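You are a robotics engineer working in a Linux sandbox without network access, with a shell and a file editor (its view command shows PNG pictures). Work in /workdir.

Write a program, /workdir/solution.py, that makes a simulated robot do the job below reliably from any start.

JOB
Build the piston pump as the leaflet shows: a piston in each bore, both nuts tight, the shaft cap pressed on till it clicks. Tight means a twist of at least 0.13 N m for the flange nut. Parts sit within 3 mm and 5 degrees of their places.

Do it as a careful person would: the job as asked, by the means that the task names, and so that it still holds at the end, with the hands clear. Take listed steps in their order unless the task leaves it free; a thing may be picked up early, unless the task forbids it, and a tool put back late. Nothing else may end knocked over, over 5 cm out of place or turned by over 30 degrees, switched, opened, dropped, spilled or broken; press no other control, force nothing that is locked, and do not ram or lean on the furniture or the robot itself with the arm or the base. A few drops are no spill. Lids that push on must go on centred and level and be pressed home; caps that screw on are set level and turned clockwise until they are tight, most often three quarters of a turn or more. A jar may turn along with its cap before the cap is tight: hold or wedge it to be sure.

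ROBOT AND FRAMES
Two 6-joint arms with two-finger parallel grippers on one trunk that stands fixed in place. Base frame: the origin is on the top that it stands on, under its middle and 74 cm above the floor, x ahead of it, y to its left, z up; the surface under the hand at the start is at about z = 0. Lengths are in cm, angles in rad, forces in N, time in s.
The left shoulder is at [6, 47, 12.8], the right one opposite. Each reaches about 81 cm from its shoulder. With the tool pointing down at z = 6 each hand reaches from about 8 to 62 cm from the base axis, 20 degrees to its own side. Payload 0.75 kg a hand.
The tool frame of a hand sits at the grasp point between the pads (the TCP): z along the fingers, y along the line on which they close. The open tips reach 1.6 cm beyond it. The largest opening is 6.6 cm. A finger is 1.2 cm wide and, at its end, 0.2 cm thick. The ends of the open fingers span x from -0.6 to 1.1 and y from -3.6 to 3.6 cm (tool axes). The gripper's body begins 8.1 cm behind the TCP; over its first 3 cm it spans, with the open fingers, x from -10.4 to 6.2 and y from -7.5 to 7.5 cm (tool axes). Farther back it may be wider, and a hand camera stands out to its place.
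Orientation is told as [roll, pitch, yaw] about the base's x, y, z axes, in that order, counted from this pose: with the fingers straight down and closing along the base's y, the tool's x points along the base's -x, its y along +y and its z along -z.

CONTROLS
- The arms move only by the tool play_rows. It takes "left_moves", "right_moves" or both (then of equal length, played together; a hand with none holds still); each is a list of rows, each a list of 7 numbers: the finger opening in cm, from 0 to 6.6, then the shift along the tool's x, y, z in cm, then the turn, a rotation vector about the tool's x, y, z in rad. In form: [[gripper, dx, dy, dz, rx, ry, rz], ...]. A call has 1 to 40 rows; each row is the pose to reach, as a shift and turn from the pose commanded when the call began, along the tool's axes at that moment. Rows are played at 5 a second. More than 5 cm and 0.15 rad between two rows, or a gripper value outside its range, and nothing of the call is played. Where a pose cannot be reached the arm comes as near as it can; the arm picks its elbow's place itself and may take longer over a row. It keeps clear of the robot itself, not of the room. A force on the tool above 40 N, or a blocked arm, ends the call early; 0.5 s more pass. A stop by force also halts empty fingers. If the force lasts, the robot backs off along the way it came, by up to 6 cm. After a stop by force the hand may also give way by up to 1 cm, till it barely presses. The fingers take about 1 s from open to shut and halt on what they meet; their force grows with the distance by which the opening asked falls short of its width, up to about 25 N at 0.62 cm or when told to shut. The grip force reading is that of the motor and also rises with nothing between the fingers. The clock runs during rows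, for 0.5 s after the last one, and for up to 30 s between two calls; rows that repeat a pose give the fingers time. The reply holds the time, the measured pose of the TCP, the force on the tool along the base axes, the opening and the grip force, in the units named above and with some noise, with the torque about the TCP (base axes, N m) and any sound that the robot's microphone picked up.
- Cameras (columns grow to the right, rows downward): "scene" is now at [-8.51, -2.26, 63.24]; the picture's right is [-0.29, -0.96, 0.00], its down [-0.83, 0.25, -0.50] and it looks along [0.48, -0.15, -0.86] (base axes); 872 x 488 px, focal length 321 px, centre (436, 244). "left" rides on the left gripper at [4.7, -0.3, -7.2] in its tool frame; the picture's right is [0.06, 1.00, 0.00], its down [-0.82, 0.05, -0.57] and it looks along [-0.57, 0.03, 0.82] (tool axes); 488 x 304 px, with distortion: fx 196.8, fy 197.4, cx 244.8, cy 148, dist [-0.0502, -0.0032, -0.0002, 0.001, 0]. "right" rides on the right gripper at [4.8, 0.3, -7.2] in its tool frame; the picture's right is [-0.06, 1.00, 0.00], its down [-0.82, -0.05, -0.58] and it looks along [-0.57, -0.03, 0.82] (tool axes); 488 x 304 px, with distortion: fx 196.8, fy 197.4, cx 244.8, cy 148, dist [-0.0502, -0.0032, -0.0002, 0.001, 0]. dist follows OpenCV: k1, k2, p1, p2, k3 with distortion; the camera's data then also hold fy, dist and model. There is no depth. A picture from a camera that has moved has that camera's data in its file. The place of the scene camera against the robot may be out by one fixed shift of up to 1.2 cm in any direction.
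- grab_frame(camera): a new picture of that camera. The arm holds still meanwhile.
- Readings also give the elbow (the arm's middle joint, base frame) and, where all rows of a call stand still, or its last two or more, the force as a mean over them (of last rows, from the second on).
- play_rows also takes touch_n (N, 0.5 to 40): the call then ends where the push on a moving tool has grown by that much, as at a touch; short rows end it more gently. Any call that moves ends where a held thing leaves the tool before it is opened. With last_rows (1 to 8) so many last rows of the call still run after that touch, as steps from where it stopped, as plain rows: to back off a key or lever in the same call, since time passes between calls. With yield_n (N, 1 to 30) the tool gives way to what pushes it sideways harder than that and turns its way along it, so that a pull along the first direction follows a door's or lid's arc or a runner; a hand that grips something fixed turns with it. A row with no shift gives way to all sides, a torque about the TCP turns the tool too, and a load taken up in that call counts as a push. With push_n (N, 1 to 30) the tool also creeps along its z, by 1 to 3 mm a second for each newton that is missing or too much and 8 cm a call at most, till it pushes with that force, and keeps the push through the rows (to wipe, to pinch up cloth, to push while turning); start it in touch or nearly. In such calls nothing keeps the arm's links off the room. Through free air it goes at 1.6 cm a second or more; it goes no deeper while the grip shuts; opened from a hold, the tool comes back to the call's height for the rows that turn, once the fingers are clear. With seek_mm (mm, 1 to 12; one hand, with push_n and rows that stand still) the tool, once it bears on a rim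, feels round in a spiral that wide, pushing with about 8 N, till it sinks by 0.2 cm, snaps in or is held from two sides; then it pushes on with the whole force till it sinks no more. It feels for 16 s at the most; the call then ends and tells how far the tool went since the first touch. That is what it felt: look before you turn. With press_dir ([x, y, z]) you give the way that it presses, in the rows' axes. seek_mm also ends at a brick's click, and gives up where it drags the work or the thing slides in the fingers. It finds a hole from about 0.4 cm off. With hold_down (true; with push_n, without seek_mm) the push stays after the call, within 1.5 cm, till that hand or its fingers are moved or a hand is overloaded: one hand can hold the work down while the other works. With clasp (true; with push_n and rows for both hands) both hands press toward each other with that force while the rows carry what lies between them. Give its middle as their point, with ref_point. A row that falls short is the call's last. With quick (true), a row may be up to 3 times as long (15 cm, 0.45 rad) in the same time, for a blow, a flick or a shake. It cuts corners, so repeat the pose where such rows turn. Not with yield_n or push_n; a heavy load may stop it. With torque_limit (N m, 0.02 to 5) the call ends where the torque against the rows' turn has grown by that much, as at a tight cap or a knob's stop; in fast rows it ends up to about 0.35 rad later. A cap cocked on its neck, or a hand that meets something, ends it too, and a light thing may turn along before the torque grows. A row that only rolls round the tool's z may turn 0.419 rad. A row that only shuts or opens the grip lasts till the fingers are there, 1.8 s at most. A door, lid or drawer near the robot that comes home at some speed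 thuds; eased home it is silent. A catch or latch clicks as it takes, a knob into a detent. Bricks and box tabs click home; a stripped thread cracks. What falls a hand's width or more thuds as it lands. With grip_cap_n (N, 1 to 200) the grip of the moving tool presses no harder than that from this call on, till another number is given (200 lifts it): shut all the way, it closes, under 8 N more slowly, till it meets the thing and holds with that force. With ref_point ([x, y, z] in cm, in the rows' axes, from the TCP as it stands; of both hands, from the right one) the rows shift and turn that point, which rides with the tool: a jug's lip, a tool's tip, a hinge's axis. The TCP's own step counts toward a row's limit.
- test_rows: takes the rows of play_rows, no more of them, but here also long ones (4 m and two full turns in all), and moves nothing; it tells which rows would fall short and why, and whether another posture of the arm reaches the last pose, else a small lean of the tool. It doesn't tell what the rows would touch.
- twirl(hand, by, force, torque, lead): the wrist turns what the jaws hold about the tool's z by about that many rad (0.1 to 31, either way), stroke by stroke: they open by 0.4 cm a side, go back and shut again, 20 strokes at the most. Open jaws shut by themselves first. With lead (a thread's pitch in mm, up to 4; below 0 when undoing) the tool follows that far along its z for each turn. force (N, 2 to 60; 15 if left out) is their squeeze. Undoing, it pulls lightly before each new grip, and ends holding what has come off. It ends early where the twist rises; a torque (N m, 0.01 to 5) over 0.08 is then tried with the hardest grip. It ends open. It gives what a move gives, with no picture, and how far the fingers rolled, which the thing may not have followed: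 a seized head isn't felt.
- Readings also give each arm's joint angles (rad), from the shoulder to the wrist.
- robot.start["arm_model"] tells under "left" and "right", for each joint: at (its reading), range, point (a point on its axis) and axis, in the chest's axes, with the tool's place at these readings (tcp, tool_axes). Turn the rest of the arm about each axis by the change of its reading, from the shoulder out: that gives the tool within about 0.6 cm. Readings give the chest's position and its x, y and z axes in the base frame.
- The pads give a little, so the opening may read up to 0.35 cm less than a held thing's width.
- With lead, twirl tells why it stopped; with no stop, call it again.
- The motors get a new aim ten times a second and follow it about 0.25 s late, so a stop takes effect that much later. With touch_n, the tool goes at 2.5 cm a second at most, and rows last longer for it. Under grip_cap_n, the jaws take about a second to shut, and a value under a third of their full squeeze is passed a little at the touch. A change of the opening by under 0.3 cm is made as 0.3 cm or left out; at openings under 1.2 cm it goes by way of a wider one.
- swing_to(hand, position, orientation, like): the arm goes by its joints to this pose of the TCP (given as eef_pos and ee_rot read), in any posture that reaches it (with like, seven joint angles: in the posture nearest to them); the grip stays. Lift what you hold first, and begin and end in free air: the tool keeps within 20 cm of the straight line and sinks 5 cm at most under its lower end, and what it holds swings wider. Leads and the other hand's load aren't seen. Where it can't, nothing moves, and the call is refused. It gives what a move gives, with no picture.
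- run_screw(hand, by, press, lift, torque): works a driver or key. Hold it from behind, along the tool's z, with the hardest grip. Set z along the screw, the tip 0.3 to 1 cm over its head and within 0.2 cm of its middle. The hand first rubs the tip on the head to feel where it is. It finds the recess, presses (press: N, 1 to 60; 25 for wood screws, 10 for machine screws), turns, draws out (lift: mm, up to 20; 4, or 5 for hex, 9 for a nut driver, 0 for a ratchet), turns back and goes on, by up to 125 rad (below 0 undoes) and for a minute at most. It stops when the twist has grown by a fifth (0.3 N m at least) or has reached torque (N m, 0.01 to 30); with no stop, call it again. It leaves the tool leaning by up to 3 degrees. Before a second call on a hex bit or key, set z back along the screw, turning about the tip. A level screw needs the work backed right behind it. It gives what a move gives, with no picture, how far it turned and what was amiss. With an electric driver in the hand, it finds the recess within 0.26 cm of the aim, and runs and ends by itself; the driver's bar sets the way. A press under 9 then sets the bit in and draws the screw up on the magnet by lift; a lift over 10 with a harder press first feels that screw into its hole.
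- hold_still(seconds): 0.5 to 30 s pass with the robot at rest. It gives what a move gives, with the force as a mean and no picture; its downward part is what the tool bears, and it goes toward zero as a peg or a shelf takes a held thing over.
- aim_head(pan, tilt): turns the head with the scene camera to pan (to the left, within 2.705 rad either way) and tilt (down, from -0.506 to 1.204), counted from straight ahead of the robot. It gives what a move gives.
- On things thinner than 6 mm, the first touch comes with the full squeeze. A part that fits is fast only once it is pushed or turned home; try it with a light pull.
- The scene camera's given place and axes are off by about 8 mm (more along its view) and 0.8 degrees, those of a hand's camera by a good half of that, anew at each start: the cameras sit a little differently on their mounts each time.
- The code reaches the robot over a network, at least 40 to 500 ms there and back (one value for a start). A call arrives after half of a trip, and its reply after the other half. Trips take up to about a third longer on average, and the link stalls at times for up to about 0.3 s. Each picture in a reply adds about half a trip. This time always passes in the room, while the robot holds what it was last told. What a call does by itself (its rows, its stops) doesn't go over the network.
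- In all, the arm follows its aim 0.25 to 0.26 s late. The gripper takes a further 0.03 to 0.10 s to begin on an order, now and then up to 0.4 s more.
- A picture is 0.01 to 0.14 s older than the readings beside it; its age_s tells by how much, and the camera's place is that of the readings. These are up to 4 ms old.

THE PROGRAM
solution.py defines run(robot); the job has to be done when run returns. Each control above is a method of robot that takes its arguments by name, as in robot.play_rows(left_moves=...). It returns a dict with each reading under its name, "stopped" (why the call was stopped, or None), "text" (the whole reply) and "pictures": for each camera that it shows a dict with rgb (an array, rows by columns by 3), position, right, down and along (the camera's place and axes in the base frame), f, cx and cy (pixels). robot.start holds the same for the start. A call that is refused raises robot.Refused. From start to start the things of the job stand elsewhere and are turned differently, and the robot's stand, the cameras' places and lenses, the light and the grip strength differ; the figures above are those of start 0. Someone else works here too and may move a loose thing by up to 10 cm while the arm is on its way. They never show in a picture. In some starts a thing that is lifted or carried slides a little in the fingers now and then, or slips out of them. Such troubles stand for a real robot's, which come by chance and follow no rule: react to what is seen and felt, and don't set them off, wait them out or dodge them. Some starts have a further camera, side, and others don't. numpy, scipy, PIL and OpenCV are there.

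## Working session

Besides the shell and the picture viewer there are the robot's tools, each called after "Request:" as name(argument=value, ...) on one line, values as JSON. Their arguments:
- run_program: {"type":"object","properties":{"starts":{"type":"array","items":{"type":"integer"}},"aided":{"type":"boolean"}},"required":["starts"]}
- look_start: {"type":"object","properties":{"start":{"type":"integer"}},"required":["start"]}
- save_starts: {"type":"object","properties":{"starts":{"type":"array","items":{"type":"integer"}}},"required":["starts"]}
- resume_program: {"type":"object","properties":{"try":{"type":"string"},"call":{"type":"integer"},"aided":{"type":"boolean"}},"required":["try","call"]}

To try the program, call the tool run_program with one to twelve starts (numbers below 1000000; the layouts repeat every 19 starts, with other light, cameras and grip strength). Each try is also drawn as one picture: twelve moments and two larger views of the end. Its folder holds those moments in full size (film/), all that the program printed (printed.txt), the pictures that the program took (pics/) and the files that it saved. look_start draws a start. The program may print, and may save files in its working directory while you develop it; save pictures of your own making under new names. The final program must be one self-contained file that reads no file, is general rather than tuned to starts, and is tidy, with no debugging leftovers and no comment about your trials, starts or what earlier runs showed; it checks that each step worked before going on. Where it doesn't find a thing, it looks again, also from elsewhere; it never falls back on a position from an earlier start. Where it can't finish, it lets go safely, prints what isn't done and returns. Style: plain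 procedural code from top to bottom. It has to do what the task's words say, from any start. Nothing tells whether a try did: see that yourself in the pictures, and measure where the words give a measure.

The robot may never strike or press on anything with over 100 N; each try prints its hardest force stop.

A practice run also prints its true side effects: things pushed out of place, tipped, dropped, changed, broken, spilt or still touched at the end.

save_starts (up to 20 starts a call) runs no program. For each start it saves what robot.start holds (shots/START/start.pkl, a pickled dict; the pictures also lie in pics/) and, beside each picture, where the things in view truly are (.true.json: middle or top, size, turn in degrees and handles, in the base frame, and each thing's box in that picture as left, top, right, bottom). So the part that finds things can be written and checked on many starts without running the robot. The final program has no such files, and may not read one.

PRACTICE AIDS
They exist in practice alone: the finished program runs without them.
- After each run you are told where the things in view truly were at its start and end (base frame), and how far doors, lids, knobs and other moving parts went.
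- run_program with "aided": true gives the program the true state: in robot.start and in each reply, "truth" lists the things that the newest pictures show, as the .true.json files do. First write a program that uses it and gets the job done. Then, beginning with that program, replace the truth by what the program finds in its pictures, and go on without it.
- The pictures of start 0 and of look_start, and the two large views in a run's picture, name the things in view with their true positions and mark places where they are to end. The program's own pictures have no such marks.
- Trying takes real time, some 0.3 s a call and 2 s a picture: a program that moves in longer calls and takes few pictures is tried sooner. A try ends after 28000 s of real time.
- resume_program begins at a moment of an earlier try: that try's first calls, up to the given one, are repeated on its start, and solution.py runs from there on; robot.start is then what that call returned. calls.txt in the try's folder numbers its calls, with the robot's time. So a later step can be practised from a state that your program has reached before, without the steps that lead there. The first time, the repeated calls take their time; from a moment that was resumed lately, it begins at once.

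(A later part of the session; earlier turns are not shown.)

```bash
cd /workdir/dev; wc -l src/*.py; cat src/b_arm.py
```

```text
   244 src/a_geometry.py
   311 src/b_arm.py
   249 src/c_vision.py
   233 src/d_find.py
   314 src/e_plan.py
   325 src/f_search.py
   451 src/g_work.py
   172 src/h_special.py
    54 src/i_main.py
  2353 total
# ---------------------------------------------------------------- arm geometry

LOWEST = np.array([-2.95, -1.70, 0.10, -2.95, 0.15, -2.92])
HIGHEST = np.array([2.95, 1.17, 3.00, 2.95, 2.15, 2.92])
POINTING_DOWN = np.diag([-1.0, 1.0, -1.0, 1.0])


def about_y(angle):
    cos, sin = np.cos(angle), np.sin(angle)
    return np.array([[cos, 0, sin], [0, 1, 0], [-sin, 0, cos]])


def about_z(angle):
    cos, sin = np.cos(angle), np.sin(angle)
    return np.array([[cos, -sin, 0], [sin, cos, 0], [0, 0, 1]])


def links(hand, q):
    """The tool's pose at these joint angles, with a point on each joint's axis and the axes."""
    upper = about_z(q[0]) @ about_y(q[1])
    fore = upper @ about_y(q[2]) @ about_z(q[3])
    tool = np.eye(4)
    tool[:3, :3] = fore @ about_y(q[4]) @ about_z(q[5])
    shoulder = ARMS[hand]['shoulder']
    elbow = shoulder + upper @ (6, 0, 30)
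    wrist = elbow + 30 * fore[:, 2]
    tool[:3, 3] = wrist + 20 * tool[:3, 2]
    return (tool, np.array([shoulder, shoulder, elbow, wrist, wrist, wrist]),
            np.array([(0, 0, 1), upper[:, 1], upper[:, 1], fore[:, 2], fore[:, 1], tool[:3, 2]]))


def joints_for(hand, tool):
    wrist = tool[:3, 3] - 20 * tool[:3, 2] - ARMS[hand]['shoulder']
    upper, crank = np.hypot(6, 30), np.arctan2(6, 30)
    bend = np.arccos(np.clip((wrist @ wrist - upper ** 2 - 900) / (60 * upper), -1, 1))
    waist = np.arctan2(wrist[1], wrist[0])
    rise = np.arctan2(np.hypot(*wrist[:2]), wrist[2]) - np.arctan2(30 * np.sin(bend), upper + 30 * np.cos(bend))
    rest = (about_z(waist) @ about_y(rise + bend)).T @ tool[:3, :3]
    return np.array([waist, rise - crank, bend + crank, np.arctan2(rest[1, 2], rest[0, 2]),
                     np.arccos(np.clip(rest[2, 2], -1, 1)), np.arctan2(rest[2, 1], -rest[2, 0])])


def in_range(q, margin=0.0):
    return bool(np.all(q > LOWEST + margin) and np.all(q < HIGHEST - margin) and q[2] > 0.45 + margin)


def error_terms(q):
    """How the eight error parameters (six offsets, and the sag of shoulder and elbow) show in the joints."""
    terms = np.eye(6, 8)
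    terms[2, 7] = np.sin(q[1] + q[2]) - 0.8
    terms[1, 6] = np.sin(q[1] + 0.2) + 0.6 * terms[2, 7] - 0.4
    return terms


def true_tool(hand, q):
    """Where the tool truly is when the motors read q."""
    arm = ARMS[hand]
    tool = links(hand, q + error_terms(q) @ arm['errors'][:8])[0]
    return frame(arm['errors'][8:11]) @ tool @ frame(arm['errors'][11:14], arm['errors'][14:])


def motor_angles(hand, tool):
    """What the motors must read for the tool to be truly at this pose."""
    errors = ARMS[hand]['errors']
    q = joints_for(hand, frame(-errors[8:11]) @ tool @ inv(frame(errors[11:14], errors[14:])))
    return q - error_terms(q) @ errors[:8]


def tool_pose(position, heading, tilt=0.0):
    """The tool at a position, its camera looking along the heading, its fingers tilted that way from straight down."""
    return upright(*position, heading) @ frame(rotation=(0, -tilt, 0)) @ POINTING_DOWN


def bearing_from(hand, point):
    shoulder = ARMS[hand]['shoulder']
    return np.arctan2(point[1] - shoulder[1], point[0] - shoulder[0])


def range_from(hand, point):
    return norm(point[:2] - ARMS[hand]['shoulder'][:2])


# ---------------------------------------------------------------- the filter

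SLOT = 6
DRIFT = np.array([0.06, 0.06, 0.06, 0.003, 0.003, 0.003])
ARM_DOUBT = np.r_[0.015, 0.015, 0.015, 0.03, 0.03, 0.03, 0.008, 0.008, 0.6, 0.6, 0.6, DRIFT]
MOUNT_DOUBT = (0.3, 0.3, 0.55, 0.006, 0.006, 0.006)
MOUNTS = {'left': frame((4.76, -0.28, -7.15), (-0.4898, -0.4619, 1.4594)),
          'right': frame((4.76, 0.29, -7.15), (-0.4686, -0.4981, 1.5740))}


def new_slot(size):
    used = len(STATE['cov'])
    STATE['cov'] = np.pad(STATE['cov'], (0, size))
    return slice(used, used + size)


def forget(slot, doubt):
    STATE['cov'][slot, :] = 0
    STATE['cov'][:, slot] = 0
    STATE['cov'][slot, slot] = np.diag(np.square(doubt))


def about(pose, doubt):
    """A doubt that is given in a frame which is placed relative to a body."""
    return adjoint(pose) * doubt


def loosen(name, doubt):
    slot, spread = BODIES[name]['slot'], np.diag(doubt) if np.ndim(doubt) == 1 else doubt
    STATE['cov'][slot, slot] += spread @ spread.T


def place_body(name, parent, pose, doubt):
    """Enters a body, or enters it anew, at a pose relative to its parent: another body, a hand or the room (None)."""
    slot = BODIES[name]['slot'] if name in BODIES else STATE['spare'].pop() if STATE['spare'] else new_slot(SLOT)
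    BODIES[name] = {'parent': parent, 'pose': pose, 'slot': slot}
    forget(slot, doubt)


def pose_of(name):
    if name is None:
        return np.eye(4)
    if name in ARMS:
        return true_tool(name, ARMS[name]['q'])
    return pose_of(BODIES[name]['parent']) @ BODIES[name]['pose']


def sensitivity(name):
    """How a body's pose in the room changes with the filter's state."""
    if name is None:
        return np.zeros((6, len(STATE['cov'])))
    if name in BODIES:
        result = sensitivity(BODIES[name]['parent'])
        result[:, BODIES[name]['slot']] += adjoint(pose_of(name))
        return result
    arm = ARMS[name]
    terms = error_terms(arm['q'])
    _, points, axes = links(name, arm['q'] + terms @ arm['errors'][:8])
    result = sensitivity(None)
    result[:, arm['slot']] = np.c_[np.c_[np.cross(points, axes), axes].T @ terms, np.eye(6, 3), adjoint(pose_of(name))]
    return result


def relative(name, other):
    """A body's pose as seen from another, how that changes with the state, and its covariance."""
    pose = pose_of(name)
    change = adjoint(inv(pose)) @ (sensitivity(name) - sensitivity(other))
    return inv(pose_of(other)) @ pose, change, change @ STATE['cov'] @ change.T + 1e-9 * np.eye(6)


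def take_in(name, other, pose, cov):
    """Updates the filter with a better pose and covariance of one body relative to another."""
    _, change, prior = relative(name, other)
    gain = STATE['cov'] @ change.T @ inv(prior)
    for _ in range(3):
        step = gain @ twist(inv(pose_of(name)) @ pose_of(other) @ pose)
        for arm in ARMS.values():
            arm['errors'] = arm['errors'] + step[arm['slot']]
        for body in BODIES.values():
            body['pose'] = body['pose'] @ frame(step[body['slot']][:3], step[body['slot']][3:])
    result = STATE['cov'] - gain @ (prior - cov) @ gain.T
    STATE['cov'] = (result + result.T) / 2


def let_drift(hand, keep):
    """The part of an arm's error that its model does not explain fades and is renewed as the arm moves."""
    arm = ARMS[hand]
    slot = slice(arm['slot'].stop - SLOT, arm['slot'].stop)
    arm['errors'][-SLOT:] *= keep
    STATE['cov'][slot, :] *= keep
    STATE['cov'][:, slot] *= keep
    STATE['cov'][slot, slot] += np.diag((1 - keep ** 2) * DRIFT ** 2)


def read_tool(reply, hand):
    turn = Rotation.from_euler('xyz', reply[hand + '_ee_rot']).as_rotvec()
    return frame(reply[hand + '_eef_pos'], turn) @ POINTING_DOWN


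def note(reply):
    for hand, arm in ARMS.items():
        q = joints_for(hand, read_tool(reply, hand))
        let_drift(hand, np.exp(-0.002 - norm(q - arm['q']) / 0.5))
        arm['q'], arm['width'] = q, reply[hand + '_width']
    sounds = reply['text'].partition('heard:')[2]
    STATE['clicks'] += 'click' in sounds or 'snap' in sounds
    return reply


def begin(robot):
    start = robot.start
    BODIES.clear()
    STATE.update(robot=robot, cov=np.zeros((0, 0)), spare=[], clicks=0, busy=None, last_seen={}, leads=[], aimed=None,
                 shunned=[], stock={'barrel', 'housing', *(part for parts in RACKS.values() for part in parts)})
    for hand in HANDS:
        arm = ARMS[hand] = {'shoulder': np.round(np.add(start['chest position'], start['arm_model'][hand]['point'][1]), 1),
                            'errors': np.zeros(len(ARM_DOUBT)), 'slot': new_slot(len(ARM_DOUBT)), 'trims': {},
                            'width': start[hand + '_width'], 'opening': OPEN, 'held': None, 'in step': False}
        tool = read_tool(start, hand)
        arm['q'] = arm['command'] = joints_for(hand, tool)
        arm['camera shift'] = start['pictures'][hand]['position'] - (tool @ MOUNTS[hand])[:3, 3]
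        forget(arm['slot'], ARM_DOUBT)
        place_body(hand + ' camera', hand, MOUNTS[hand], MOUNT_DOUBT)
        place_body(hand + ' fingers', hand, np.eye(4), np.full(6, 1e-4))


# ---------------------------------------------------------------- moving

OPEN = 6.6
# How far a command has to lead its joint to lower or to raise the angle, and how that grows with the arm's reach.
LEAD = np.array([[-4, -32, -14, -4, -5, -4], [4, -2, 1, 4, 6, 4]]) / 1000
LEAD_PER_CM = np.array([[0, -0.85, 0, 0, 0, 0], [0, -0.4, 0, 0, 0, 0]]) / 1000
ROWS_PER_CALL = 28


def rows_through(hand, commands, openings):
    """Pairs of opening and joint command, with steps that are too long for a row split up."""
    steps, last = [], ARMS[hand]['command']
    for opening, q in zip(openings, commands):
        change = twist(inv(links(hand, last)[0]) @ links(hand, q)[0])
        longest_turn = 0.4 if np.array_equal(q[:5], last[:5]) else 0.135
        count = 1 + int(max(norm(change[:3]) / 4.5, norm(change[3:]) / longest_turn))
        steps += [(opening, between) for between in np.linspace(last, q, count + 1)[1:]]
        last = q
    return steps


def has_let_slip(hand):
    arm = ARMS[hand]
    return arm['held'] and arm['width'] < part_of(arm['held']).width - 0.7


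def send(hand, commands, openings=(), **options):
    """Plays joint commands as rows. The first rows may have openings of their own; the others have the arm's."""
    arm = ARMS[hand]
    steps = rows_through(hand, commands, [*openings] + [arm['opening']] * len(commands))
    while True:
        batch, steps = steps[:ROWS_PER_CALL], steps[ROWS_PER_CALL:]
        back = inv(links(hand, arm['command'])[0])
        rows = [[float(opening), *twist(back @ links(hand, q)[0]).tolist()] for opening, q in batch]
        reply = note(STATE['robot'].play_rows(**{hand + '_moves': rows}, **options))
        arm['command'] = arm['q'] if reply['stopped'] else batch[-1][1]
        arm['in step'] &= not reply['stopped'] and 'out of reach' not in reply['text']
        if has_let_slip(hand):
            raise Mishap(arm['held'])
        if reply['stopped'] or not steps:
            return reply


def leads(hand, q):
    """The leads that lower, hold and raise each joint's angle in this posture."""
    lower, higher = LEAD + LEAD_PER_CM * (range_from(hand, links(hand, q)[1][3]) - 35)
    return np.array([lower, (lower + higher) / 2, higher])


def follow(hand, path, trim=0.0, **options):
    """Runs through joint angles, with each command leading its joint by what friction takes in that direction."""
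    rest, way, commands = ARMS[hand]['q'], np.ones(6, int), []
    for q in path:
        going = np.abs(q - rest) > 0.0008
        way, rest = np.where(going, 2 * (q > rest), way), np.where(going, q, rest)
        commands.append(q + leads(hand, q)[way, np.arange(6)] + trim)
    return send(hand, commands, **options)


def timed(hand, path, speed):
    """Resamples a dense joint path into rows of at most that many cm, easing in and out."""
    tools = [links(hand, q)[0] for q in path]
    steps = np.array([twist(inv(a) @ b) for a, b in zip(tools, tools[1:])])
    lengths = np.maximum(norm(steps[:, :3], axis=1) / speed, norm(steps[:, 3:], axis=1) / 0.095)
    along = np.r_[0, np.cumsum(lengths + 1e-9)]
    count = int(np.ceil(along[-1] + min(1.4, along[-1] * 0.7)))
    pace = np.minimum(1, 0.45 * np.minimum(np.arange(count) + 1, np.arange(count, 0, -1)))
    marks = np.cumsum(pace) / pace.sum() * along[-1]
    return np.array([np.interp(marks, along, column) for column in np.transpose(path)]).T


def straight(hand, first, last):
    """Joint angles along a straight line between two true poses of the tool."""
    change = twist(inv(first) @ last)
    count = 2 + int(max(norm(change[:3]), norm(change[3:]) * 15))
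    return [motor_angles(hand, first @ frame(change[:3] * k, change[3:] * k)) for k in np.linspace(0, 1, count)]


def slide(hand, tool, speed=2.0):
    return follow(hand, timed(hand, straight(hand, pose_of(hand), tool), speed))


def set_grip(hand, opening):
    ARMS[hand]['opening'] = opening
    return send(hand, [ARMS[hand]['command']] * 2)


def get_in_step(hand):
    """Rows count from the commanded pose, which is known only roughly after a stop. A swing sets it exactly."""
    arm = ARMS[hand]
    if arm['in step']:
        return
    q = np.clip(arm['q'], LOWEST, HIGHEST) - (0, 0.02, 0, 0, 0, 0)
    goal = links(hand, q)[0] @ POINTING_DOWN
    try:
        reply = note(STATE['robot'].swing_to(
            hand=hand, position=goal[:3, 3].tolist(), like=np.insert(q, 2, 0).tolist(),
            orientation=Rotation.from_matrix(goal[:3, :3]).as_euler('xyz').tolist()))
    except STATE['robot'].Refused:
        return
    arm['command'], arm['in step'] = arm['q'] if reply['stopped'] else q, not reply['stopped']
```

```bash
cd /workdir/dev; grep -n "camera shift\|MOUNTS" src/*.py; sed -n 1,140p src/c_vision.py; cat /tmp/b5.py; cat /tmp/b6.py; cat mk.sh; cat pw.py
```

```text
src/b_arm.py:89:MOUNTS = {'left': frame((4.76, -0.28, -7.15), (-0.4898, -0.4619, 1.4594)),
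src/b_arm.py:203:        arm['camera shift'] = start['pictures'][hand]['position'] - (tool @ MOUNTS[hand])[:3, 3]
src/b_arm.py:205:        place_body(hand + ' camera', hand, MOUNTS[hand], MOUNT_DOUBT)
src/c_vision.py:229:    ARMS[hand]['q'] = joints_for(hand, frame(picture['position'] - ARMS[hand]['camera shift'], axes) @ inv(MOUNTS[hand]))
src/f_search.py:27:            _, down, ahead = moved(inv(tool @ MOUNTS[hand]), point)
# ---------------------------------------------------------------- fitting edge models to pictures

BORDER = np.array([26, 16])
RANDOM = np.random.default_rng(0)


def has_toppled(name):
    return not BODIES[name]['parent'] and is_lying(BODIES[name]['pose'])


def shape_of(name):
    if kind_of(name) in SLIM and has_toppled(name):
        return SLIM[kind_of(name)]
    if kind_of(name) in SHAPES:
        return SHAPES[kind_of(name)]
    return fingers(ARMS[BODIES[name]['parent']]['width']) if name.endswith('fingers') else []


def solids_of(names, origin):
    """The faces of these bodies' solids, in the frame whose pose is given."""
    found = [np.zeros((0, FACES, 4))]
    for name in names:
        faces = np.array(pieces_of(shape_of(name), 'solid')).reshape(-1, FACES, 4)
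        pose = inv(origin) @ pose_of(name)
        normals = faces[..., :3] @ pose[:3, :3].T
        found.append(np.dstack([normals, faces[..., 3] + normals @ pose[:3, 3]]))
    return np.concatenate(found)


def hidden(points, eye, solids, skip, grow):
    """Which points the solids hide from the eye. Each line of sight starts a little way off its point."""
    sight = eye - points
    start = points + skip * sight / norm(sight, axis=1, keepdims=True)
    normals = solids[..., :3].reshape(-1, 3).T.astype(np.float32)
    outside = start.astype(np.float32) @ normals - (solids[..., 3].ravel() + grow).astype(np.float32)
    rate = sight.astype(np.float32) @ normals
    crossing = (-outside / np.where(np.abs(rate) < 1e-6, 1e-6, rate)).reshape(len(points), -1, FACES)
    entering = (rate <= -1e-6).reshape(crossing.shape)
    return (np.where(entering, crossing, 0).max(2, initial=0) < np.where(entering, 1, crossing).min(2, initial=1)).any(1)


def edges_of(name, eye):
    """A body's edges as points with tangents, its outlines as seen from the eye included (all in its own frame)."""
    shape, lying = shape_of(name), has_toppled(name)
    edges = pieces_of(shape, 'edge')
    for x, y, radius, bottom, top in pieces_of(shape, 'wall'):
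        facing = np.arctan2(eye[1] - y, eye[0] - x)
        spread = np.arccos(radius / max(radius, np.hypot(eye[0] - x, eye[1] - y)))
        for angle in (facing + spread, facing - spread) if spread > 0.3 and (lying or top - bottom > 0.8) else ():
            foot = np.add((x, y), polar(radius, angle))
            edges += pieces_of(line((*foot, bottom), (*foot, top), 0.12 if lying else 0.4), 'edge')
    return np.vstack(edges)


def children(name):
    return [other for other, body in BODIES.items() if body['parent'] == name]


def project(view, points):
    return points[..., :2] / np.maximum(points[..., 2:], 1.0) * view['focal'] + view['centre']


def sample(image, pixels, how=cv2.INTER_LINEAR):
    if not pixels.size:
        return np.zeros(pixels.shape[:2] + image.shape[2:])
    return cv2.remap(image, pixels.astype(np.float32), None, how, borderMode=cv2.BORDER_CONSTANT)


def visible_edges(view, name):
    """The edges of a body, and for a rack those of its parts, that the picture should show; and their share of all."""
    origin = pose_of(name)
    camera = inv(origin) @ pose_of(view['camera'])
    group = [name] + (children(name) if name in RACKS else [])
    edges = []
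    for member in group:
        pose = inv(origin) @ pose_of(member)
        edges.append(carried(pose, edges_of(member, (inv(pose) @ camera)[:3, 3])))
    edges = np.vstack(edges)
    if not name.endswith('fingers'):
        edges = edges[~hidden(edges[:, :3], camera[:3, 3], solids_of(group, origin), 0.08, -0.01)]
    total = len(edges)
    points = moved(inv(camera), edges[:, :3])
    edges = edges[(points[:, 2] > 2) & (sample(view['valid'], project(view, points)[None])[0] > 0.99)]
    others = solids_of([other for other in BODIES if other not in group], origin)
    if len(edges):
        edges = edges[~hidden(edges[:, :3], camera[:3, 3], others, 0.35, 0.1)]
    return edges, len(edges) / max(total, 1)


def linearised(view, edges, pose):
    """The edges' pixels and unit normals, and how the pixels move with the body's pose."""
    points = moved(pose, edges[:, :3])
    scale = view['focal'][:, None] / points[:, 2, None, None]
    by_point = scale * np.concatenate([np.tile(np.eye(2), (len(points), 1, 1)), -points[:, :2, None] / points[:, 2:, None]], 2)
    by_shift = by_point @ pose[:3, :3]
    along = (by_shift @ edges[:, 3:, None])[..., 0]
    normals = np.c_[-along[:, 1], along[:, 0]] / (norm(along, axis=1, keepdims=True) + 1e-9)
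    return project(view, points), normals, np.concatenate([by_shift, np.cross(edges[:, None, :3], by_shift)], 2)


def doubled(normals):
    return np.stack([normals[..., 0] ** 2 - normals[..., 1] ** 2, 2 * normals[..., 0] * normals[..., 1]], -1)


def edge_field(view, blur):
    if blur not in view['fields']:
        view['fields'][blur] = cv2.GaussianBlur(view['fields'][0], (0, 0), blur)
    return view['fields'][blur]


def likely_poses(view, edges, pose, cov):
    """Samples poses from the prior and narrows them down to those whose edges fall on edges of the picture."""
    edges = edges[::1 + len(edges) // 220]
    _, normals, motion = linearised(view, edges, pose)
    stiffness = np.einsum('nki,nkj->ij', motion, motion) / len(edges)
    reach = np.sqrt(np.trace(stiffness @ cov))
    if reach < 0.8:
        return [pose]
    prior, weights = inv(cov), doubled(normals)
    trials = RANDOM.standard_normal((int(np.clip(reach * 150, 300, 2000)), 6)) @ np.linalg.cholesky(cov).T * 1.3
    blurs = [blur for blur in (4, 2.5, 1.5, 0.8) if blur < max(0.9, reach / 2.5)] + [0.8]
    for blur in blurs:
        points = edges[:, :3] + trials[:, None, :3] + np.cross(trials[:, None, 3:], edges[:, :3])
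        scores = (sample(edge_field(view, blur), project(view, moved(pose, points))) * weights).mean((1, 2))
        scores -= 0.0008 * np.einsum('ki,ij,kj->k', trials, prior, trials)
        best = []
        for trial in trials[np.argsort(-scores)[:200]]:
            gaps = np.array(best).reshape(-1, 6) - trial
            if len(best) < 16 and np.all(np.einsum('ki,ij,kj->k', gaps, stiffness, gaps) > (0.6 + blur / 2) ** 2):
                best.append(trial)
        step = np.linalg.cholesky(inv(3 * prior + 4 * stiffness / blur ** 2))
        trials = np.vstack([best, np.repeat(best, 30, 0) + RANDOM.standard_normal((len(best) * 30, 6)) @ step.T])
    return [pose] + [pose @ frame(trial[:3], trial[3:]) for trial in best[:4]]


def nearest_edges(view, pixels, normals, window):
    """How far along its normal each point finds an edge of the picture, and how clear that edge is."""
    steps = np.arange(-window - 1, window + 1.01, 0.5)
    strip = sample(view['image'], pixels[:, None] + normals[:, None] * steps[:, None], cv2.INTER_CUBIC)
    slope, steps = norm(strip[:, 2:] - strip[:, :-2], axis=2), steps[2:-2]
exec(open('/workdir/dev/lib.py').read())
for r in sorted(glob.glob('/workdir/runs/087_*')+glob.glob('/workdir/runs/085_*')+glob.glob('/workdir/runs/084_*')):
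    L=pickle.load(open(r+'/log.pkl','rb')); last=L[0][2]; D={h:[] for h in HANDS}; st=last
    for n,kw,rep in L[1:]:
        if not isinstance(rep,dict): continue
        if n=='grab_frame':
            h=kw['camera']; p=rep['pictures'][h]; T=read_tool(last,h); C=T@MOUNTS[h]
            ax=np.transpose([p['right'],p['down'],p['along']])
            D[h].append((T[:3,:3],p['position']-C[:3,3],Rotation.from_matrix(C[:3,:3].T@ax).as_rotvec()))
            keys=list(rep)
        else: last=rep
    for h in HANDS:
        if not D[h]: continue
        A=np.vstack([np.c_[np.eye(3),R] for R,_,_ in D[h]]); y=np.concatenate([d for _,d,_ in D[h]])
        x=np.linalg.lstsq(A,y,rcond=None)[0]; T=read_tool(st,h)
        print(r.split('/')[-1],h,'start yaw %.2f'%st[h+'_ee_rot'][2],'start shift',(st['pictures'][h]['position']-(T@MOUNTS[h])[:3,3]).round(2),'base',x[:3].round(2),'tool',x[3:].round(2),'res %.3f'%np.std(y-A@x),'rot',np.median([e for _,_,e in D[h]],0).round(4),flush=True)
    del L
print(keys)
exec(open('/workdir/dev/lib.py').read())
fs=sorted(glob.glob('/workdir/shots/*/start.pkl'),key=lambda f:int(f.split('/')[-2])); print(len(fs)); S={h:[] for h in HANDS}
for f in fs:
    st=pickle.load(open(f,'rb')); out=[]; odd=False
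    for h in HANDS:
        p=st['pictures'][h]; C=read_tool(st,h)@MOUNTS[h]; ax=np.transpose([p['right'],p['down'],p['along']])
        d=p['position']-C[:3,3]; e=Rotation.from_matrix(C[:3,:3].T@ax).as_rotvec(); S[h].append(d)
        odd|=norm(d)>(0.11 if h=='left' else 0.24) or norm(e)>0.005 or abs(p['f']-196.8)>0.1
        out+=[h,d.round(2),e.round(3),p['f'],p['rgb'].shape[:2]]
    if odd: print(f.split('/')[-2],*out)
#!/bin/bash
cd /workdir/dev; cat src/*.py harness.py "$@" > ../solution.py; python3 -m py_compile ../solution.py
def main(robot):
    whole(robot)
```

```bash
cd /workdir/dev; sed -n 140,249p src/c_vision.py; cat src/f_search.py
```

```text
    slope, steps = norm(strip[:, 2:] - strip[:, :-2], axis=2), steps[2:-2]
    before, middle, after = slope[:, :-2], slope[:, 1:-1], slope[:, 2:]
    merit = (middle >= before) * (middle > after) * np.sqrt(middle) * np.exp(-0.75 * (steps / window) ** 2)
    pick = np.arange(len(pixels)), merit.argmax(1)
    bend = np.minimum(before[pick] - 2 * middle[pick] + after[pick], -1e-6)
    offsets = steps[pick[1]] + np.clip(0.25 * (before[pick] - after[pick]) / bend, -0.25, 0.25)
    agreement = (sample(view['fields'][0], (pixels + normals * offsets[:, None])[None])[0] * doubled(normals)).sum(1)
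    return offsets, (merit[pick] > 0) * np.clip(1.6 * agreement - 0.1, 0, 1)


def refined(view, edges, pose, prior_pose, cov):
    """Pulls a pose onto the picture's edges. Gives its merit, the share of edges found, the pose and its covariance."""
    prior = inv(cov)
    worth = min(1, 50 / len(edges)) / 0.3 ** 2
    for window in (3, 2.5, 2, 2, 1.5):
        pixels, normals, motion = linearised(view, edges, pose)
        offsets, clarity = nearest_edges(view, pixels, normals, window)
        slopes = np.einsum('nk,nki->ni', normals, motion)
        away, step = twist(inv(prior_pose) @ pose), np.zeros(6)
        for _ in range(3):
            weights = worth * clarity / (1 + ((offsets - slopes @ step) / (0.35 * window)) ** 2)
            known = prior + slopes.T @ (slopes * weights[:, None])
            step = np.linalg.solve(known, slopes.T @ (weights * offsets) - prior @ away)
        pose = pose @ frame(step[:3], step[3:])
    support = np.mean(clarity * np.exp(-((offsets - slopes @ step) / 0.9) ** 2))
    return support - 0.002 * (away + step) @ prior @ (away + step), support, pose, inv(known)


def best_fit(view, name, search=None):
    """Fits one body. The search for it spans the filter's doubt, or at most the given one."""
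    edges, share = visible_edges(view, name)
    if len(edges) < 12:
        return {'merit': 0.0, 'support': 0.0, 'share': 0.0}
    pose, _, cov = relative(name, view['camera'])
    span = cov if search is None else inv(inv(cov) + np.diag(np.array(search) ** -2.0))
    fits = [refined(view, edges, guess, pose, cov) for guess in likely_poses(view, edges, pose, span)]
    return dict(zip(('merit', 'support', 'pose', 'cov'), max(fits, key=lambda found: found[0])), share=share, count=len(edges))


def fit(view, name, least=0.45, search=None):
    """Fits one body and, if enough of its edges are there, takes the result into the filter."""
    found = best_fit(view, name, search)
    if found['merit'] >= least:
        take_in(name, view['camera'], found['pose'], found['cov'])
    return found['merit'] >= least


def evidence(view):
    """How far a picture bears out the whole scene: edges that are there count for it, and missing ones against it."""
    total = 0
    for name, body in BODIES.items():
        known = kind_of(name) in SHAPES and name != 'leaflet' and body['parent'] not in RACKS
        edges = visible_edges(view, name)[0] if known else []
        if len(edges):
            pixels, normals, _ = linearised(view, edges, inv(pose_of(view['camera'])) @ pose_of(name))
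            offsets, clarity = nearest_edges(view, pixels, normals, 1.5)
            total += np.sum(clarity * np.exp(-(offsets / 0.9) ** 2) - 0.3)
    return total


def evidence_with(view, name, found):
    """The evidence with a body at a fitted pose. A body gains nothing here by borrowing the edges of another."""
    body = BODIES[name]
    pose, body['pose'] = body['pose'], inv(pose_of(body['parent'])) @ pose_of(view['camera']) @ found['pose']
    total, body['pose'] = evidence(view), pose
    return total


def track(view, name, *shifts):
    """Fits a body that may have shifted in one of these ways. It has, if that explains the picture clearly better."""
    found, cov = best_fit(view, name), STATE['cov']
    kept = cov
    for shift in shifts:
        STATE['cov'] = cov.copy()
        loosen(name, shift)
        shifted = best_fit(view, name)
        if shifted['merit'] > max(found['merit'] + 0.07, 0.45):
            margin = 0.08 * found['count'] * (found['merit'] >= 0.4)
            if evidence_with(view, name, shifted) > evidence_with(view, name, found) + margin:
                found, kept = shifted, STATE['cov']
    STATE['cov'] = kept
    if found['merit'] >= 0.4:
        take_in(name, view['camera'], found['pose'], found['cov'])
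    return found['merit'] >= 0.4


def view_of(hand, picture):
    """Undistorts a hand camera's picture and works out its edge directions."""
    axes = Rotation.from_matrix(np.transpose([picture['right'], picture['down'], picture['along']])).as_rotvec()
    ARMS[hand]['q'] = joints_for(hand, frame(picture['position'] - ARMS[hand]['camera shift'], axes) @ inv(MOUNTS[hand]))
    lens = np.array([[picture['f'], 0, picture['cx']], [0, picture.get('fy', picture['f']), picture['cy']], [0, 0, 1]])
    pinhole = lens.copy()
    pinhole[:2, 2] += BORDER
    rgb = np.asarray(picture['rgb'], np.float32)
    size = tuple((rgb.shape[1::-1] + 2 * BORDER).tolist())
    source = cv2.initUndistortRectifyMap(lens, np.array(picture.get('dist', np.zeros(5))), None, pinhole, size, cv2.CV_32FC2)[0]
    valid = cv2.erode(sample(np.ones(rgb.shape[:2], np.float32), source), np.ones((7, 7)))
    image = cv2.GaussianBlur(cv2.remap(rgb, source, None, cv2.INTER_CUBIC, borderMode=cv2.BORDER_REPLICATE), (0, 0), 0.55)
    evened = 255 * (np.maximum(cv2.GaussianBlur(image, (0, 0), 0.5) + 12, 0) / 255) ** 0.7
    across, down = cv2.Sobel(evened, -1, 1, 0) / 8, cv2.Sobel(evened, -1, 0, 1) / 8
    field = np.dstack([(across ** 2 - down ** 2).sum(2), (2 * across * down).sum(2)])
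    field *= (valid / ((across ** 2 + down ** 2).sum(2) + 6.0 ** 2))[..., None]
    return {'hand': hand, 'camera': hand + ' camera', 'q': ARMS[hand]['q'], 'image': image, 'valid': valid,
            'fields': {0: field}, 'focal': np.diag(pinhole)[:2], 'centre': pinhole[:2, 2]}


def look(hand):
    return view_of(hand, STATE['robot'].grab_frame(camera=hand)['pictures'][hand])


# ---------------------------------------------------------------- looking round

# Places to look from: distance from the shoulder, and angle toward the middle.
LOOKOUTS = ((24, 15), (24, 55), (24, 90), (40, 62), (42, 38), (42, 14))
MORE_LOOKOUTS = ((38, 85), (30, 115), (30, -20), (52, 55), (54, 25))
HIGH = 36
FLAT = (0.3, 0.3, 0.05, 0.015, 0.015, 0.1)
LEANING = (0.4, 0.4, 0.8, 0.15, 0.15, 0.1)
LEANS = {'valve plate': (0, 0.35, 0.7), 'retainer': (0, 0.35, 0.7), 'thrust plate': (0, 0.35, 0.7),
         'piston': (1.51, 1.2, 0), 'shaft': (TURN / 4, 1.3, 0)}


def lookout(hand, distance, degrees):
    shoulder = ARMS[hand]['shoulder']
    heading = -np.sign(shoulder[1]) * np.radians(degrees)
    position = (*shoulder[:2] + polar(min(distance, 42), heading), HIGH)
    return tool_pose(position, heading, np.clip((distance - 30) / 45, 0, 0.55))


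def look_at(point, height, turn=0.0):
    """Takes a picture of a place from about this high over it, with the hand that has the better view."""
    solids, points, choices = obstacles(), hull_points(OPEN), []
    for hand in HANDS:
        heading = bearing_from(hand, point) + turn
        for back, tilt, more in grid(np.arange(-3, 37, 3), TILTS, (0, 8)):
            tool = tool_pose(point + (*polar(-back, heading), height + more), heading, tilt)
            _, down, ahead = moved(inv(tool @ MOUNTS[hand]), point)
            cost = 0.1 * np.hypot(down, ahead) + 4 * abs(np.arctan2(down, ahead) + 0.2) + tilt + 0.4 * (hand != STATE['busy'])
            if not choices or cost < min(choices, key=lambda choice: choice[0])[0]:
                choices.append((cost + awkwardness(hand, tool, 0, points, solids), hand, tool))
    _, hand, tool = min(choices, key=lambda choice: choice[0])
    ARMS[hand]['opening'] = OPEN
    travel(hand, tool)
    return look(hand)


def views_of_leads(names, tried):
    """Closer pictures of the places where something like these things was seen, while the things are missing."""
    while True:
        leads = [(merit, name, *point) for merit, name, point in STATE['leads']
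                 if name in names and name not in BODIES and not is_near(point, tried, 5) and not is_taken(point, name)]
        if not leads or len(tried) > 11:
            return
        _, name, *point = max(leads)
        tried.append(np.array(point))
        yield look_at(tried[-1], 24 if name in PAINTED else 16)


def views_round(point, names):
    """Pictures of a place and its surroundings, and then of all the table."""
    tried = []
    for offset in ((0, 0), (9, 0), (-9, 0), (0, 12), (0, -12)) if point is not None else ():
        yield look_at(point * (1, 1, 0) + (*offset, 0), 24)
        yield from views_of_leads(names, tried)
    for hand in sorted(HANDS, key=lambda hand: hand != STATE['busy']):
        for place in MORE_LOOKOUTS + LOOKOUTS:
            yield from views_of_leads(names, tried)
            travel(hand, lookout(hand, *place))
            yield look(hand)


def unexplained(view, height):
    """The view without the edges of known things, and without all that stands higher than this or hides it."""
    size, eye = view['valid'].shape, pose_of(view['camera'])[:3, 3]
    points = on_plane(view, np.mgrid[1.5:size[0]:4, 1.5:size[1]:4][::-1].reshape(2, -1).T, height)
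    solids = np.concatenate([obstacles()[1:], solids_of([view['hand'] + ' fingers'], np.eye(4))])
    free = in_work_area(points, 4) & (norm((points - eye)[:, :2], axis=1) < 1.3 * eye[2])
    free &= ~np.concatenate([hidden(some, eye, solids, 0, 0.1) for some in np.array_split(points, 8)])
    mask = cv2.resize(free.reshape(-1, int(np.ceil((size[1] - 1.5) / 4))).astype(np.uint8), size[::-1])
    for name in filter(shape_of, BODIES):
        edges, pose = visible_edges(view, name)[0], relative(name, view['camera'])[0]
        edges = np.vstack([edges, edges - (0, 0, 1.2 * (name in PAINTED), 0, 0, 0)])
        dashes = np.stack([project(view, moved(pose, edges[:, :3] + reach * edges[:, 3:])) for reach in (-0.45, 0.45)], 1)
        cv2.polylines(mask, dashes.round().astype(np.int32), False, 0, 3)
    return {**view, 'fields': {0: view['fields'][0] * mask[..., None]}}


def corners_of(name):
    return np.vstack(pieces_of(shape_of_kind(name), 'edge'))[:, :3]


def leaning(name, lean):
    """A part's pose when it leans this much with its middle over the origin, and the edges that it then shows from above."""
    pose = frame(rotation=(0, lean, 0)) @ upright(z=-part_of(name).height / 2)
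    place_body(name, None, pose, np.zeros(6))
    eye = moved(inv(pose), np.array([0, 0, 50]))
    edges, own = edges_of(name, eye), solids_of([name], pose)
    drop_body(name)
    pose = raised(pose, -moved(pose, corners_of(name))[:, 2].min())
    edges = edges[~hidden(edges[:, :3], eye, own, 0.08, -0.01)]
    edges = carried(pose, edges if lean > 1 else circles_of(edges))
    edges = edges[np.abs(edges[:, 5]) < 0.8]
    gaps, spread = norm(edges[:, None, :2] - edges[:, :2], axis=2), [0]
    while len(spread) < 45 and gaps[spread].min(0).max() > 0.2:
        spread.append(gaps[spread].min(0).argmax())
    return pose, edges[spread]


def yellowness(colours):
    return (colours[..., 0] - colours[..., 2]) / (colours[..., 0] + colours[..., 2] + 20)


def piston_colours(view, pose, spots):
    """From 0 to 1: how clearly the picture shows a white streak that ends in a brass head at each spot."""
    marks = moved(pose, np.vstack([grid((0,), (0, -1, 1), (0.4, 1.2, 2.0, 2.8)), (0, 0, 3.8), (0, 0, 4.4)]))
    image = cv2.GaussianBlur(view['image'], (0, 0), 1.0)
    colours = np.concatenate([sample(image, project(view, seen_at(view, marks, some)))
                              for some in np.array_split(spots, 1 + len(spots) // 9000)])
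    white = colours[:, :12].min(2).reshape(-1, 3, 4)
    streak = np.clip((white[:, 0] - white[:, 1:].max(1)) / 45, -1, 1).mean(1)
    return np.clip(streak, 0, 1) * np.clip(yellowness(colours[:, 12:]).mean(1) / 0.42, 0, 1) ** 2


def facing(view, lean, spots):
    """From 0 to 1: how well a leaning part would face the camera at each spot. Seen edge on, any line would do for it."""
    foot, top = seen_at(view, np.array([(0, 0, 0), about_y(lean * (lean < 1))[:, 2]]), spots).transpose(1, 0, 2)
    return np.clip(((foot - top) * foot).sum(1) / norm(foot, axis=1) * 5 - 2.8, 0, 1)


def fallen_guesses(view, name, near=None):
    """Poses in which a part may have come to rest, the likeliest first."""
    found = []
    for heights in ((0, 1.2), (3, 4)):
        bare = unexplained(view, heights[-1] + 0.7)
        busy = cv2.blur((norm(bare['fields'][0], axis=2) > 0.7).astype(np.float32), (19, 19))[::2, ::2] > 0.12
        for lean in LEANS.get(kind_of(name), (0, 0.4, TURN / 4)):
            pose, edges = leaning(name, lean)
            yaws = np.arange(0, TURN, TURN / (28 if lean > 1 else 18 if lean > 0.5 else 10)) if lean else [0]
            # A slim part stands only on the bare table, and shows no more than a small circle, which any speck resembles.
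            stands = kind_of(name) in SLIM and not lean
            for height in {0} & {*heights} if stands else heights:
                points = on_plane(view, 2 * np.argwhere(busy)[:, ::-1], height + edges[:, 2].mean()) - (0, 0, edges[:, 2].mean())
                points = points if near is None else points[norm((points - near)[:, :2], axis=1) < 3.5]
                if not len(points):
                    continue
                spots = np.c_[np.repeat(points, len(yaws), 0), np.tile(yaws, len(points))]
                coloured = kind_of(name) == 'piston' and not stands
                likeness = piston_colours(view, pose, spots) if coloured else facing(view, lean, spots)
                spots, likeness = spots[likeness > 0.2], likeness[likeness > 0.2]
                scores = agreement(bare, edges, spots, 1.0) * np.sqrt(likeness) - 0.22 * stands
                for _ in range(4):
                    if scores.max(initial=0) > 0.12:
                        spot = spots[scores.argmax()]
                        found.append((scores.max() - 0.02 * height - 0.05 * abs(np.sin(2 * lean)), upright(*spot) @ pose))
                        scores[norm(spots[:, :2] - spot[:2], axis=1) < 1.5] = 0
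    return sorted(found, key=lambda guess: -guess[0])


def middle_of(name, pose):
    return moved(pose, np.array([0, 0, part_of(name).height / 2]))


def about_middle(name, doubt):
    pose = pose_of(name)
    return about(inv(pose) @ frame(middle_of(name, pose)), doubt)


def enter_fallen(name, pose, doubt):
    place_body(name, None, pose, np.full(6, 1e-3))
    loosen(name, about_middle(name, doubt))
    loosen(name, (0, 0, 0, 0, 0, 0.1 * (part_of(name).symmetry < ROUND)))


def could_rest(name, pose):
    """Whether a fitted pose is near the seat that it was tried on, or else on something and not inside it."""
    if BODIES[name]['parent']:
        return abs((pose - pose_of(name))[2, 3]) < 0.7
    return -0.35 < clearance(moved(pose, corners_of(name)), obstacles([name])) < 0.7


def choose_place(view, name, places, least):
    """Enters a part that is missing at the likeliest of some places, if the picture shows it at any of them.
    Each place is a function that enters the part, with its arguments and a weight."""
    best, bar, before = None, 7, evidence(view)
    for weight, place, *arguments in places:
        place(name, *arguments)
        found = best_fit(view, name)
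        if found['merit'] > least and found['share'] > 0.25:
            score = weight * (evidence_with(view, name, found) - before)
            if score > bar and could_rest(name, pose_of(view['camera']) @ found['pose']):
                best, bar = (place, arguments, found), score + 2
        drop_body(name)
    if best:
        place, arguments, found = best
        place(name, *arguments)
        take_in(name, view['camera'], found['pose'], found['cov'])
    return best is not None


def splines(view, end):
    """How much one end of the lying shaft (-1 its foot, 1 its top) looks splined: more streaky than the plain part next
    to it, and with another gleam."""
    pose = inv(camera_of(view)) @ pose_of('shaft')
    across = np.cross(pose[:3, 2], middle_of('shaft', pose))
    offsets = np.outer(np.linspace(-0.6, 0.6, 13), across / norm(across))
    outer, inner = (sample(view['image'].mean(2), project(view, moved(pose, axis)[:, None] + offsets)).mean(0)
                    for axis in (grid((0,), (0,), 5.4 + end * reach + np.linspace(-0.4, 0.4, 5)) for reach in (3.7, 1.9)))
    step = min(np.abs(outer[2:-2] - inner[k:k + 9]).mean() for k in range(5))
    return step + 2 * (np.abs(np.diff(outer, 2)).mean() - np.abs(np.diff(inner, 2)).mean())


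def orient_shaft(views):
    if sum(splines(view, 1) - splines(view, -1) for view in views) > 0:
        enter_fallen('shaft', pose_of('shaft') @ frame((0, 0, 10.8), (np.pi, 0, 0)), FLAT)


def find_fallen(view, name, point):
    """Enters a part that lies near a point in a close picture: flat on what is under it, or else leaning anyhow."""
    edges = np.vstack(pieces_of(shape_of_kind(name), 'edge'))
    edges, guesses, flat, askew = edges[edges[:, 2] > 0], fallen_guesses(view, name, point), [], []
    for score, pose in guesses[:10]:
        spun = [pose @ upright(yaw=spin) for spin in np.arange(0, TURN / part_of(name).symmetry, 0.08)]
        pose = max(spun, key=lambda turned: agreement(view, carried(turned, edges), np.zeros((1, 4)), 1.0)[0])
        if score > 0.6 * guesses[0][0]:
            askew.append((0.7 if kind_of(name) in SLIM else 0.9, enter_fallen, pose, LEANING))
            if abs(np.sin(2 * lean_of(pose))) < 0.2 and abs(clearance(moved(pose, corners_of(name)), obstacles())) < 0.3:
                flat.append((1, enter_fallen, pose, FLAT))
    return choose_place(view, name, flat + askew, 0.42)


def hunt(view, name, tried, least):
    """Looks for a part that has fallen. It counts as found when two close pictures from different sides agree."""
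    guesses = fallen_guesses(view, name)[:20]
    for score, pose in guesses:
        point = middle_of(name, pose)
        if score > min(0.25, max(least, 0.9 * guesses[0][0])) and not is_near(point, tried, 3):
            tried.append(point)
            views = []
            for turn in (0, 0.9, -0.9):
                views.append(look_at(point, 8, turn))
                survey(views[-1])
                if name in BODIES and track(views[-1], name, about_middle(name, FLAT if kind_of(name) in SLIM else LEANING)):
                    if name == 'shaft' and has_toppled(name):
                        orient_shaft(views)
                    return True
                lose(name)
                if not find_fallen(views[-1], name, point):
                    break
    lose(name)
    return False


def shows_brass(view, seat):
    """In outline, the head of a piston that is home hardly differs from its empty hole. In colour it does."""
    head = moved(relative(seat.carrier, view['camera'])[0] @ seat.pose, grid((-0.25, 0.25), (-0.25, 0.25), (4.7,)))
    colours = sample(view['image'], project(view, head)[None])[0]
    return yellowness(colours).min() > 0.15 and colours[:, 0].min() > 80


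def find_on_seat(view, name, seat, home=False):
    """Looks for a part that is home or, unless it must be, at any height on the way there. Near the top it may lean."""
    if name in BODIES:
        lose(name)
    refit_round(view, seat)
    top = seat.gate - 0.3
    places = [(1, place_body, seat.carrier, seat.pose, SEATED)]
    for height in () if home else np.linspace(0, top, 1 + int(np.ceil(top)))[1:]:
        doubt = GUIDED if seat.release and height < top else PERCHED
        places.append((0.8, place_body, seat.carrier, raised(seat.pose, height), doubt))
    if name == 'bearing' and not home:
        places.append((0.7, place_body, seat.carrier, raised(seat.pose, top - 0.2), WEDGED))
    if not choose_place(view, name, places, 0.4) and kind_of(name) == 'piston' and shows_brass(view, seat):
        place_body(name, seat.carrier, seat.pose, SEATED)
    return name in BODIES


def rack_of(name):
    return next((rack for rack, parts in RACKS.items() if name in parts), None)


def vacancies(name):
    """The places on a part's rack that are made for its kind and are not known to be taken."""
    rack = rack_of(name)
    taken = [BODIES[other]['pose'][:3, 3] for other in children(rack)]
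    return [frame(position) for other, position in RACKS[rack].items()
            if kind_of(other) == kind_of(name) and not is_near(np.array(position), taken, 1)]


def find(name, seat=None, doubtful=()):
    """Finds a thing that is missing: one that was not seen yet, was moved, or has fallen. Doubtful places and faint
    likenesses are left for a second round."""
    rack, last = rack_of(name), STATE['last_seen'].get(name)
    for tried, least in ((list(doubtful), 0.25), ([], 0.14)):
        if seat and last is not None and is_near(last, [seat_pose(seat)[:3, 3]], 5):
            top = seat_pose(seat)[:3, 3] + (0, 0, part_of(name).height)
            if any(find_on_seat(look_at(top, seat.gate + 4, turn), name, seat) for turn in (0, 0.8)):
                return
        for view in views_round(last, (name, rack)):
            survey(view)
            if name in BODIES:
                return
            places = [(1, place_body, rack, pose, IN_RACK) for pose in vacancies(name)] if rack in BODIES else []
            if places and choose_place(view, name, places, 0.55):
                return
            if (rack in BODIES or name not in (*STATE['stock'], *PAINTED)) and hunt(view, name, tried, least):
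                STATE['stock'].discard(name)
                return
    raise Stuck(f'the {name} was not found')


def look_round():
    """Finds the base, the racks, the loose parts and the leaflet."""
    views = []
    for hand in HANDS:
        fit(view_of(hand, STATE['robot'].start['pictures'][hand]), hand + ' fingers')
        start = pose_of(hand)
        rising = [within_reach(hand, raised(start, height)) for height in np.linspace(0, max(1, HIGH - start[2, 3]), 6)[1:]]
        follow(hand, timed(hand, through([ARMS[hand]['q'], *rising, motor_angles(hand, lookout(hand, 26, 0))]), 3.0))
        get_in_step(hand)
    for hand in HANDS:
        for place in LOOKOUTS:
            follow(hand, timed(hand, through([ARMS[hand]['q'], motor_angles(hand, lookout(hand, *place))]), 3.0))
            views.append(look(hand))
            survey(views[-1])
        follow(hand, timed(hand, through([ARMS[hand]['q'], motor_angles(hand, lookout(hand, 26, 0))]), 3.0))
    if 'base' not in BODIES:
        find('base')
        views.append(look_at(pose_of('base')[:3, 3], 30))
    face_base(views)
    find_leaflet(views)
    for name in LANDMARKS:
        if name not in BODIES:
            find(name)
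```

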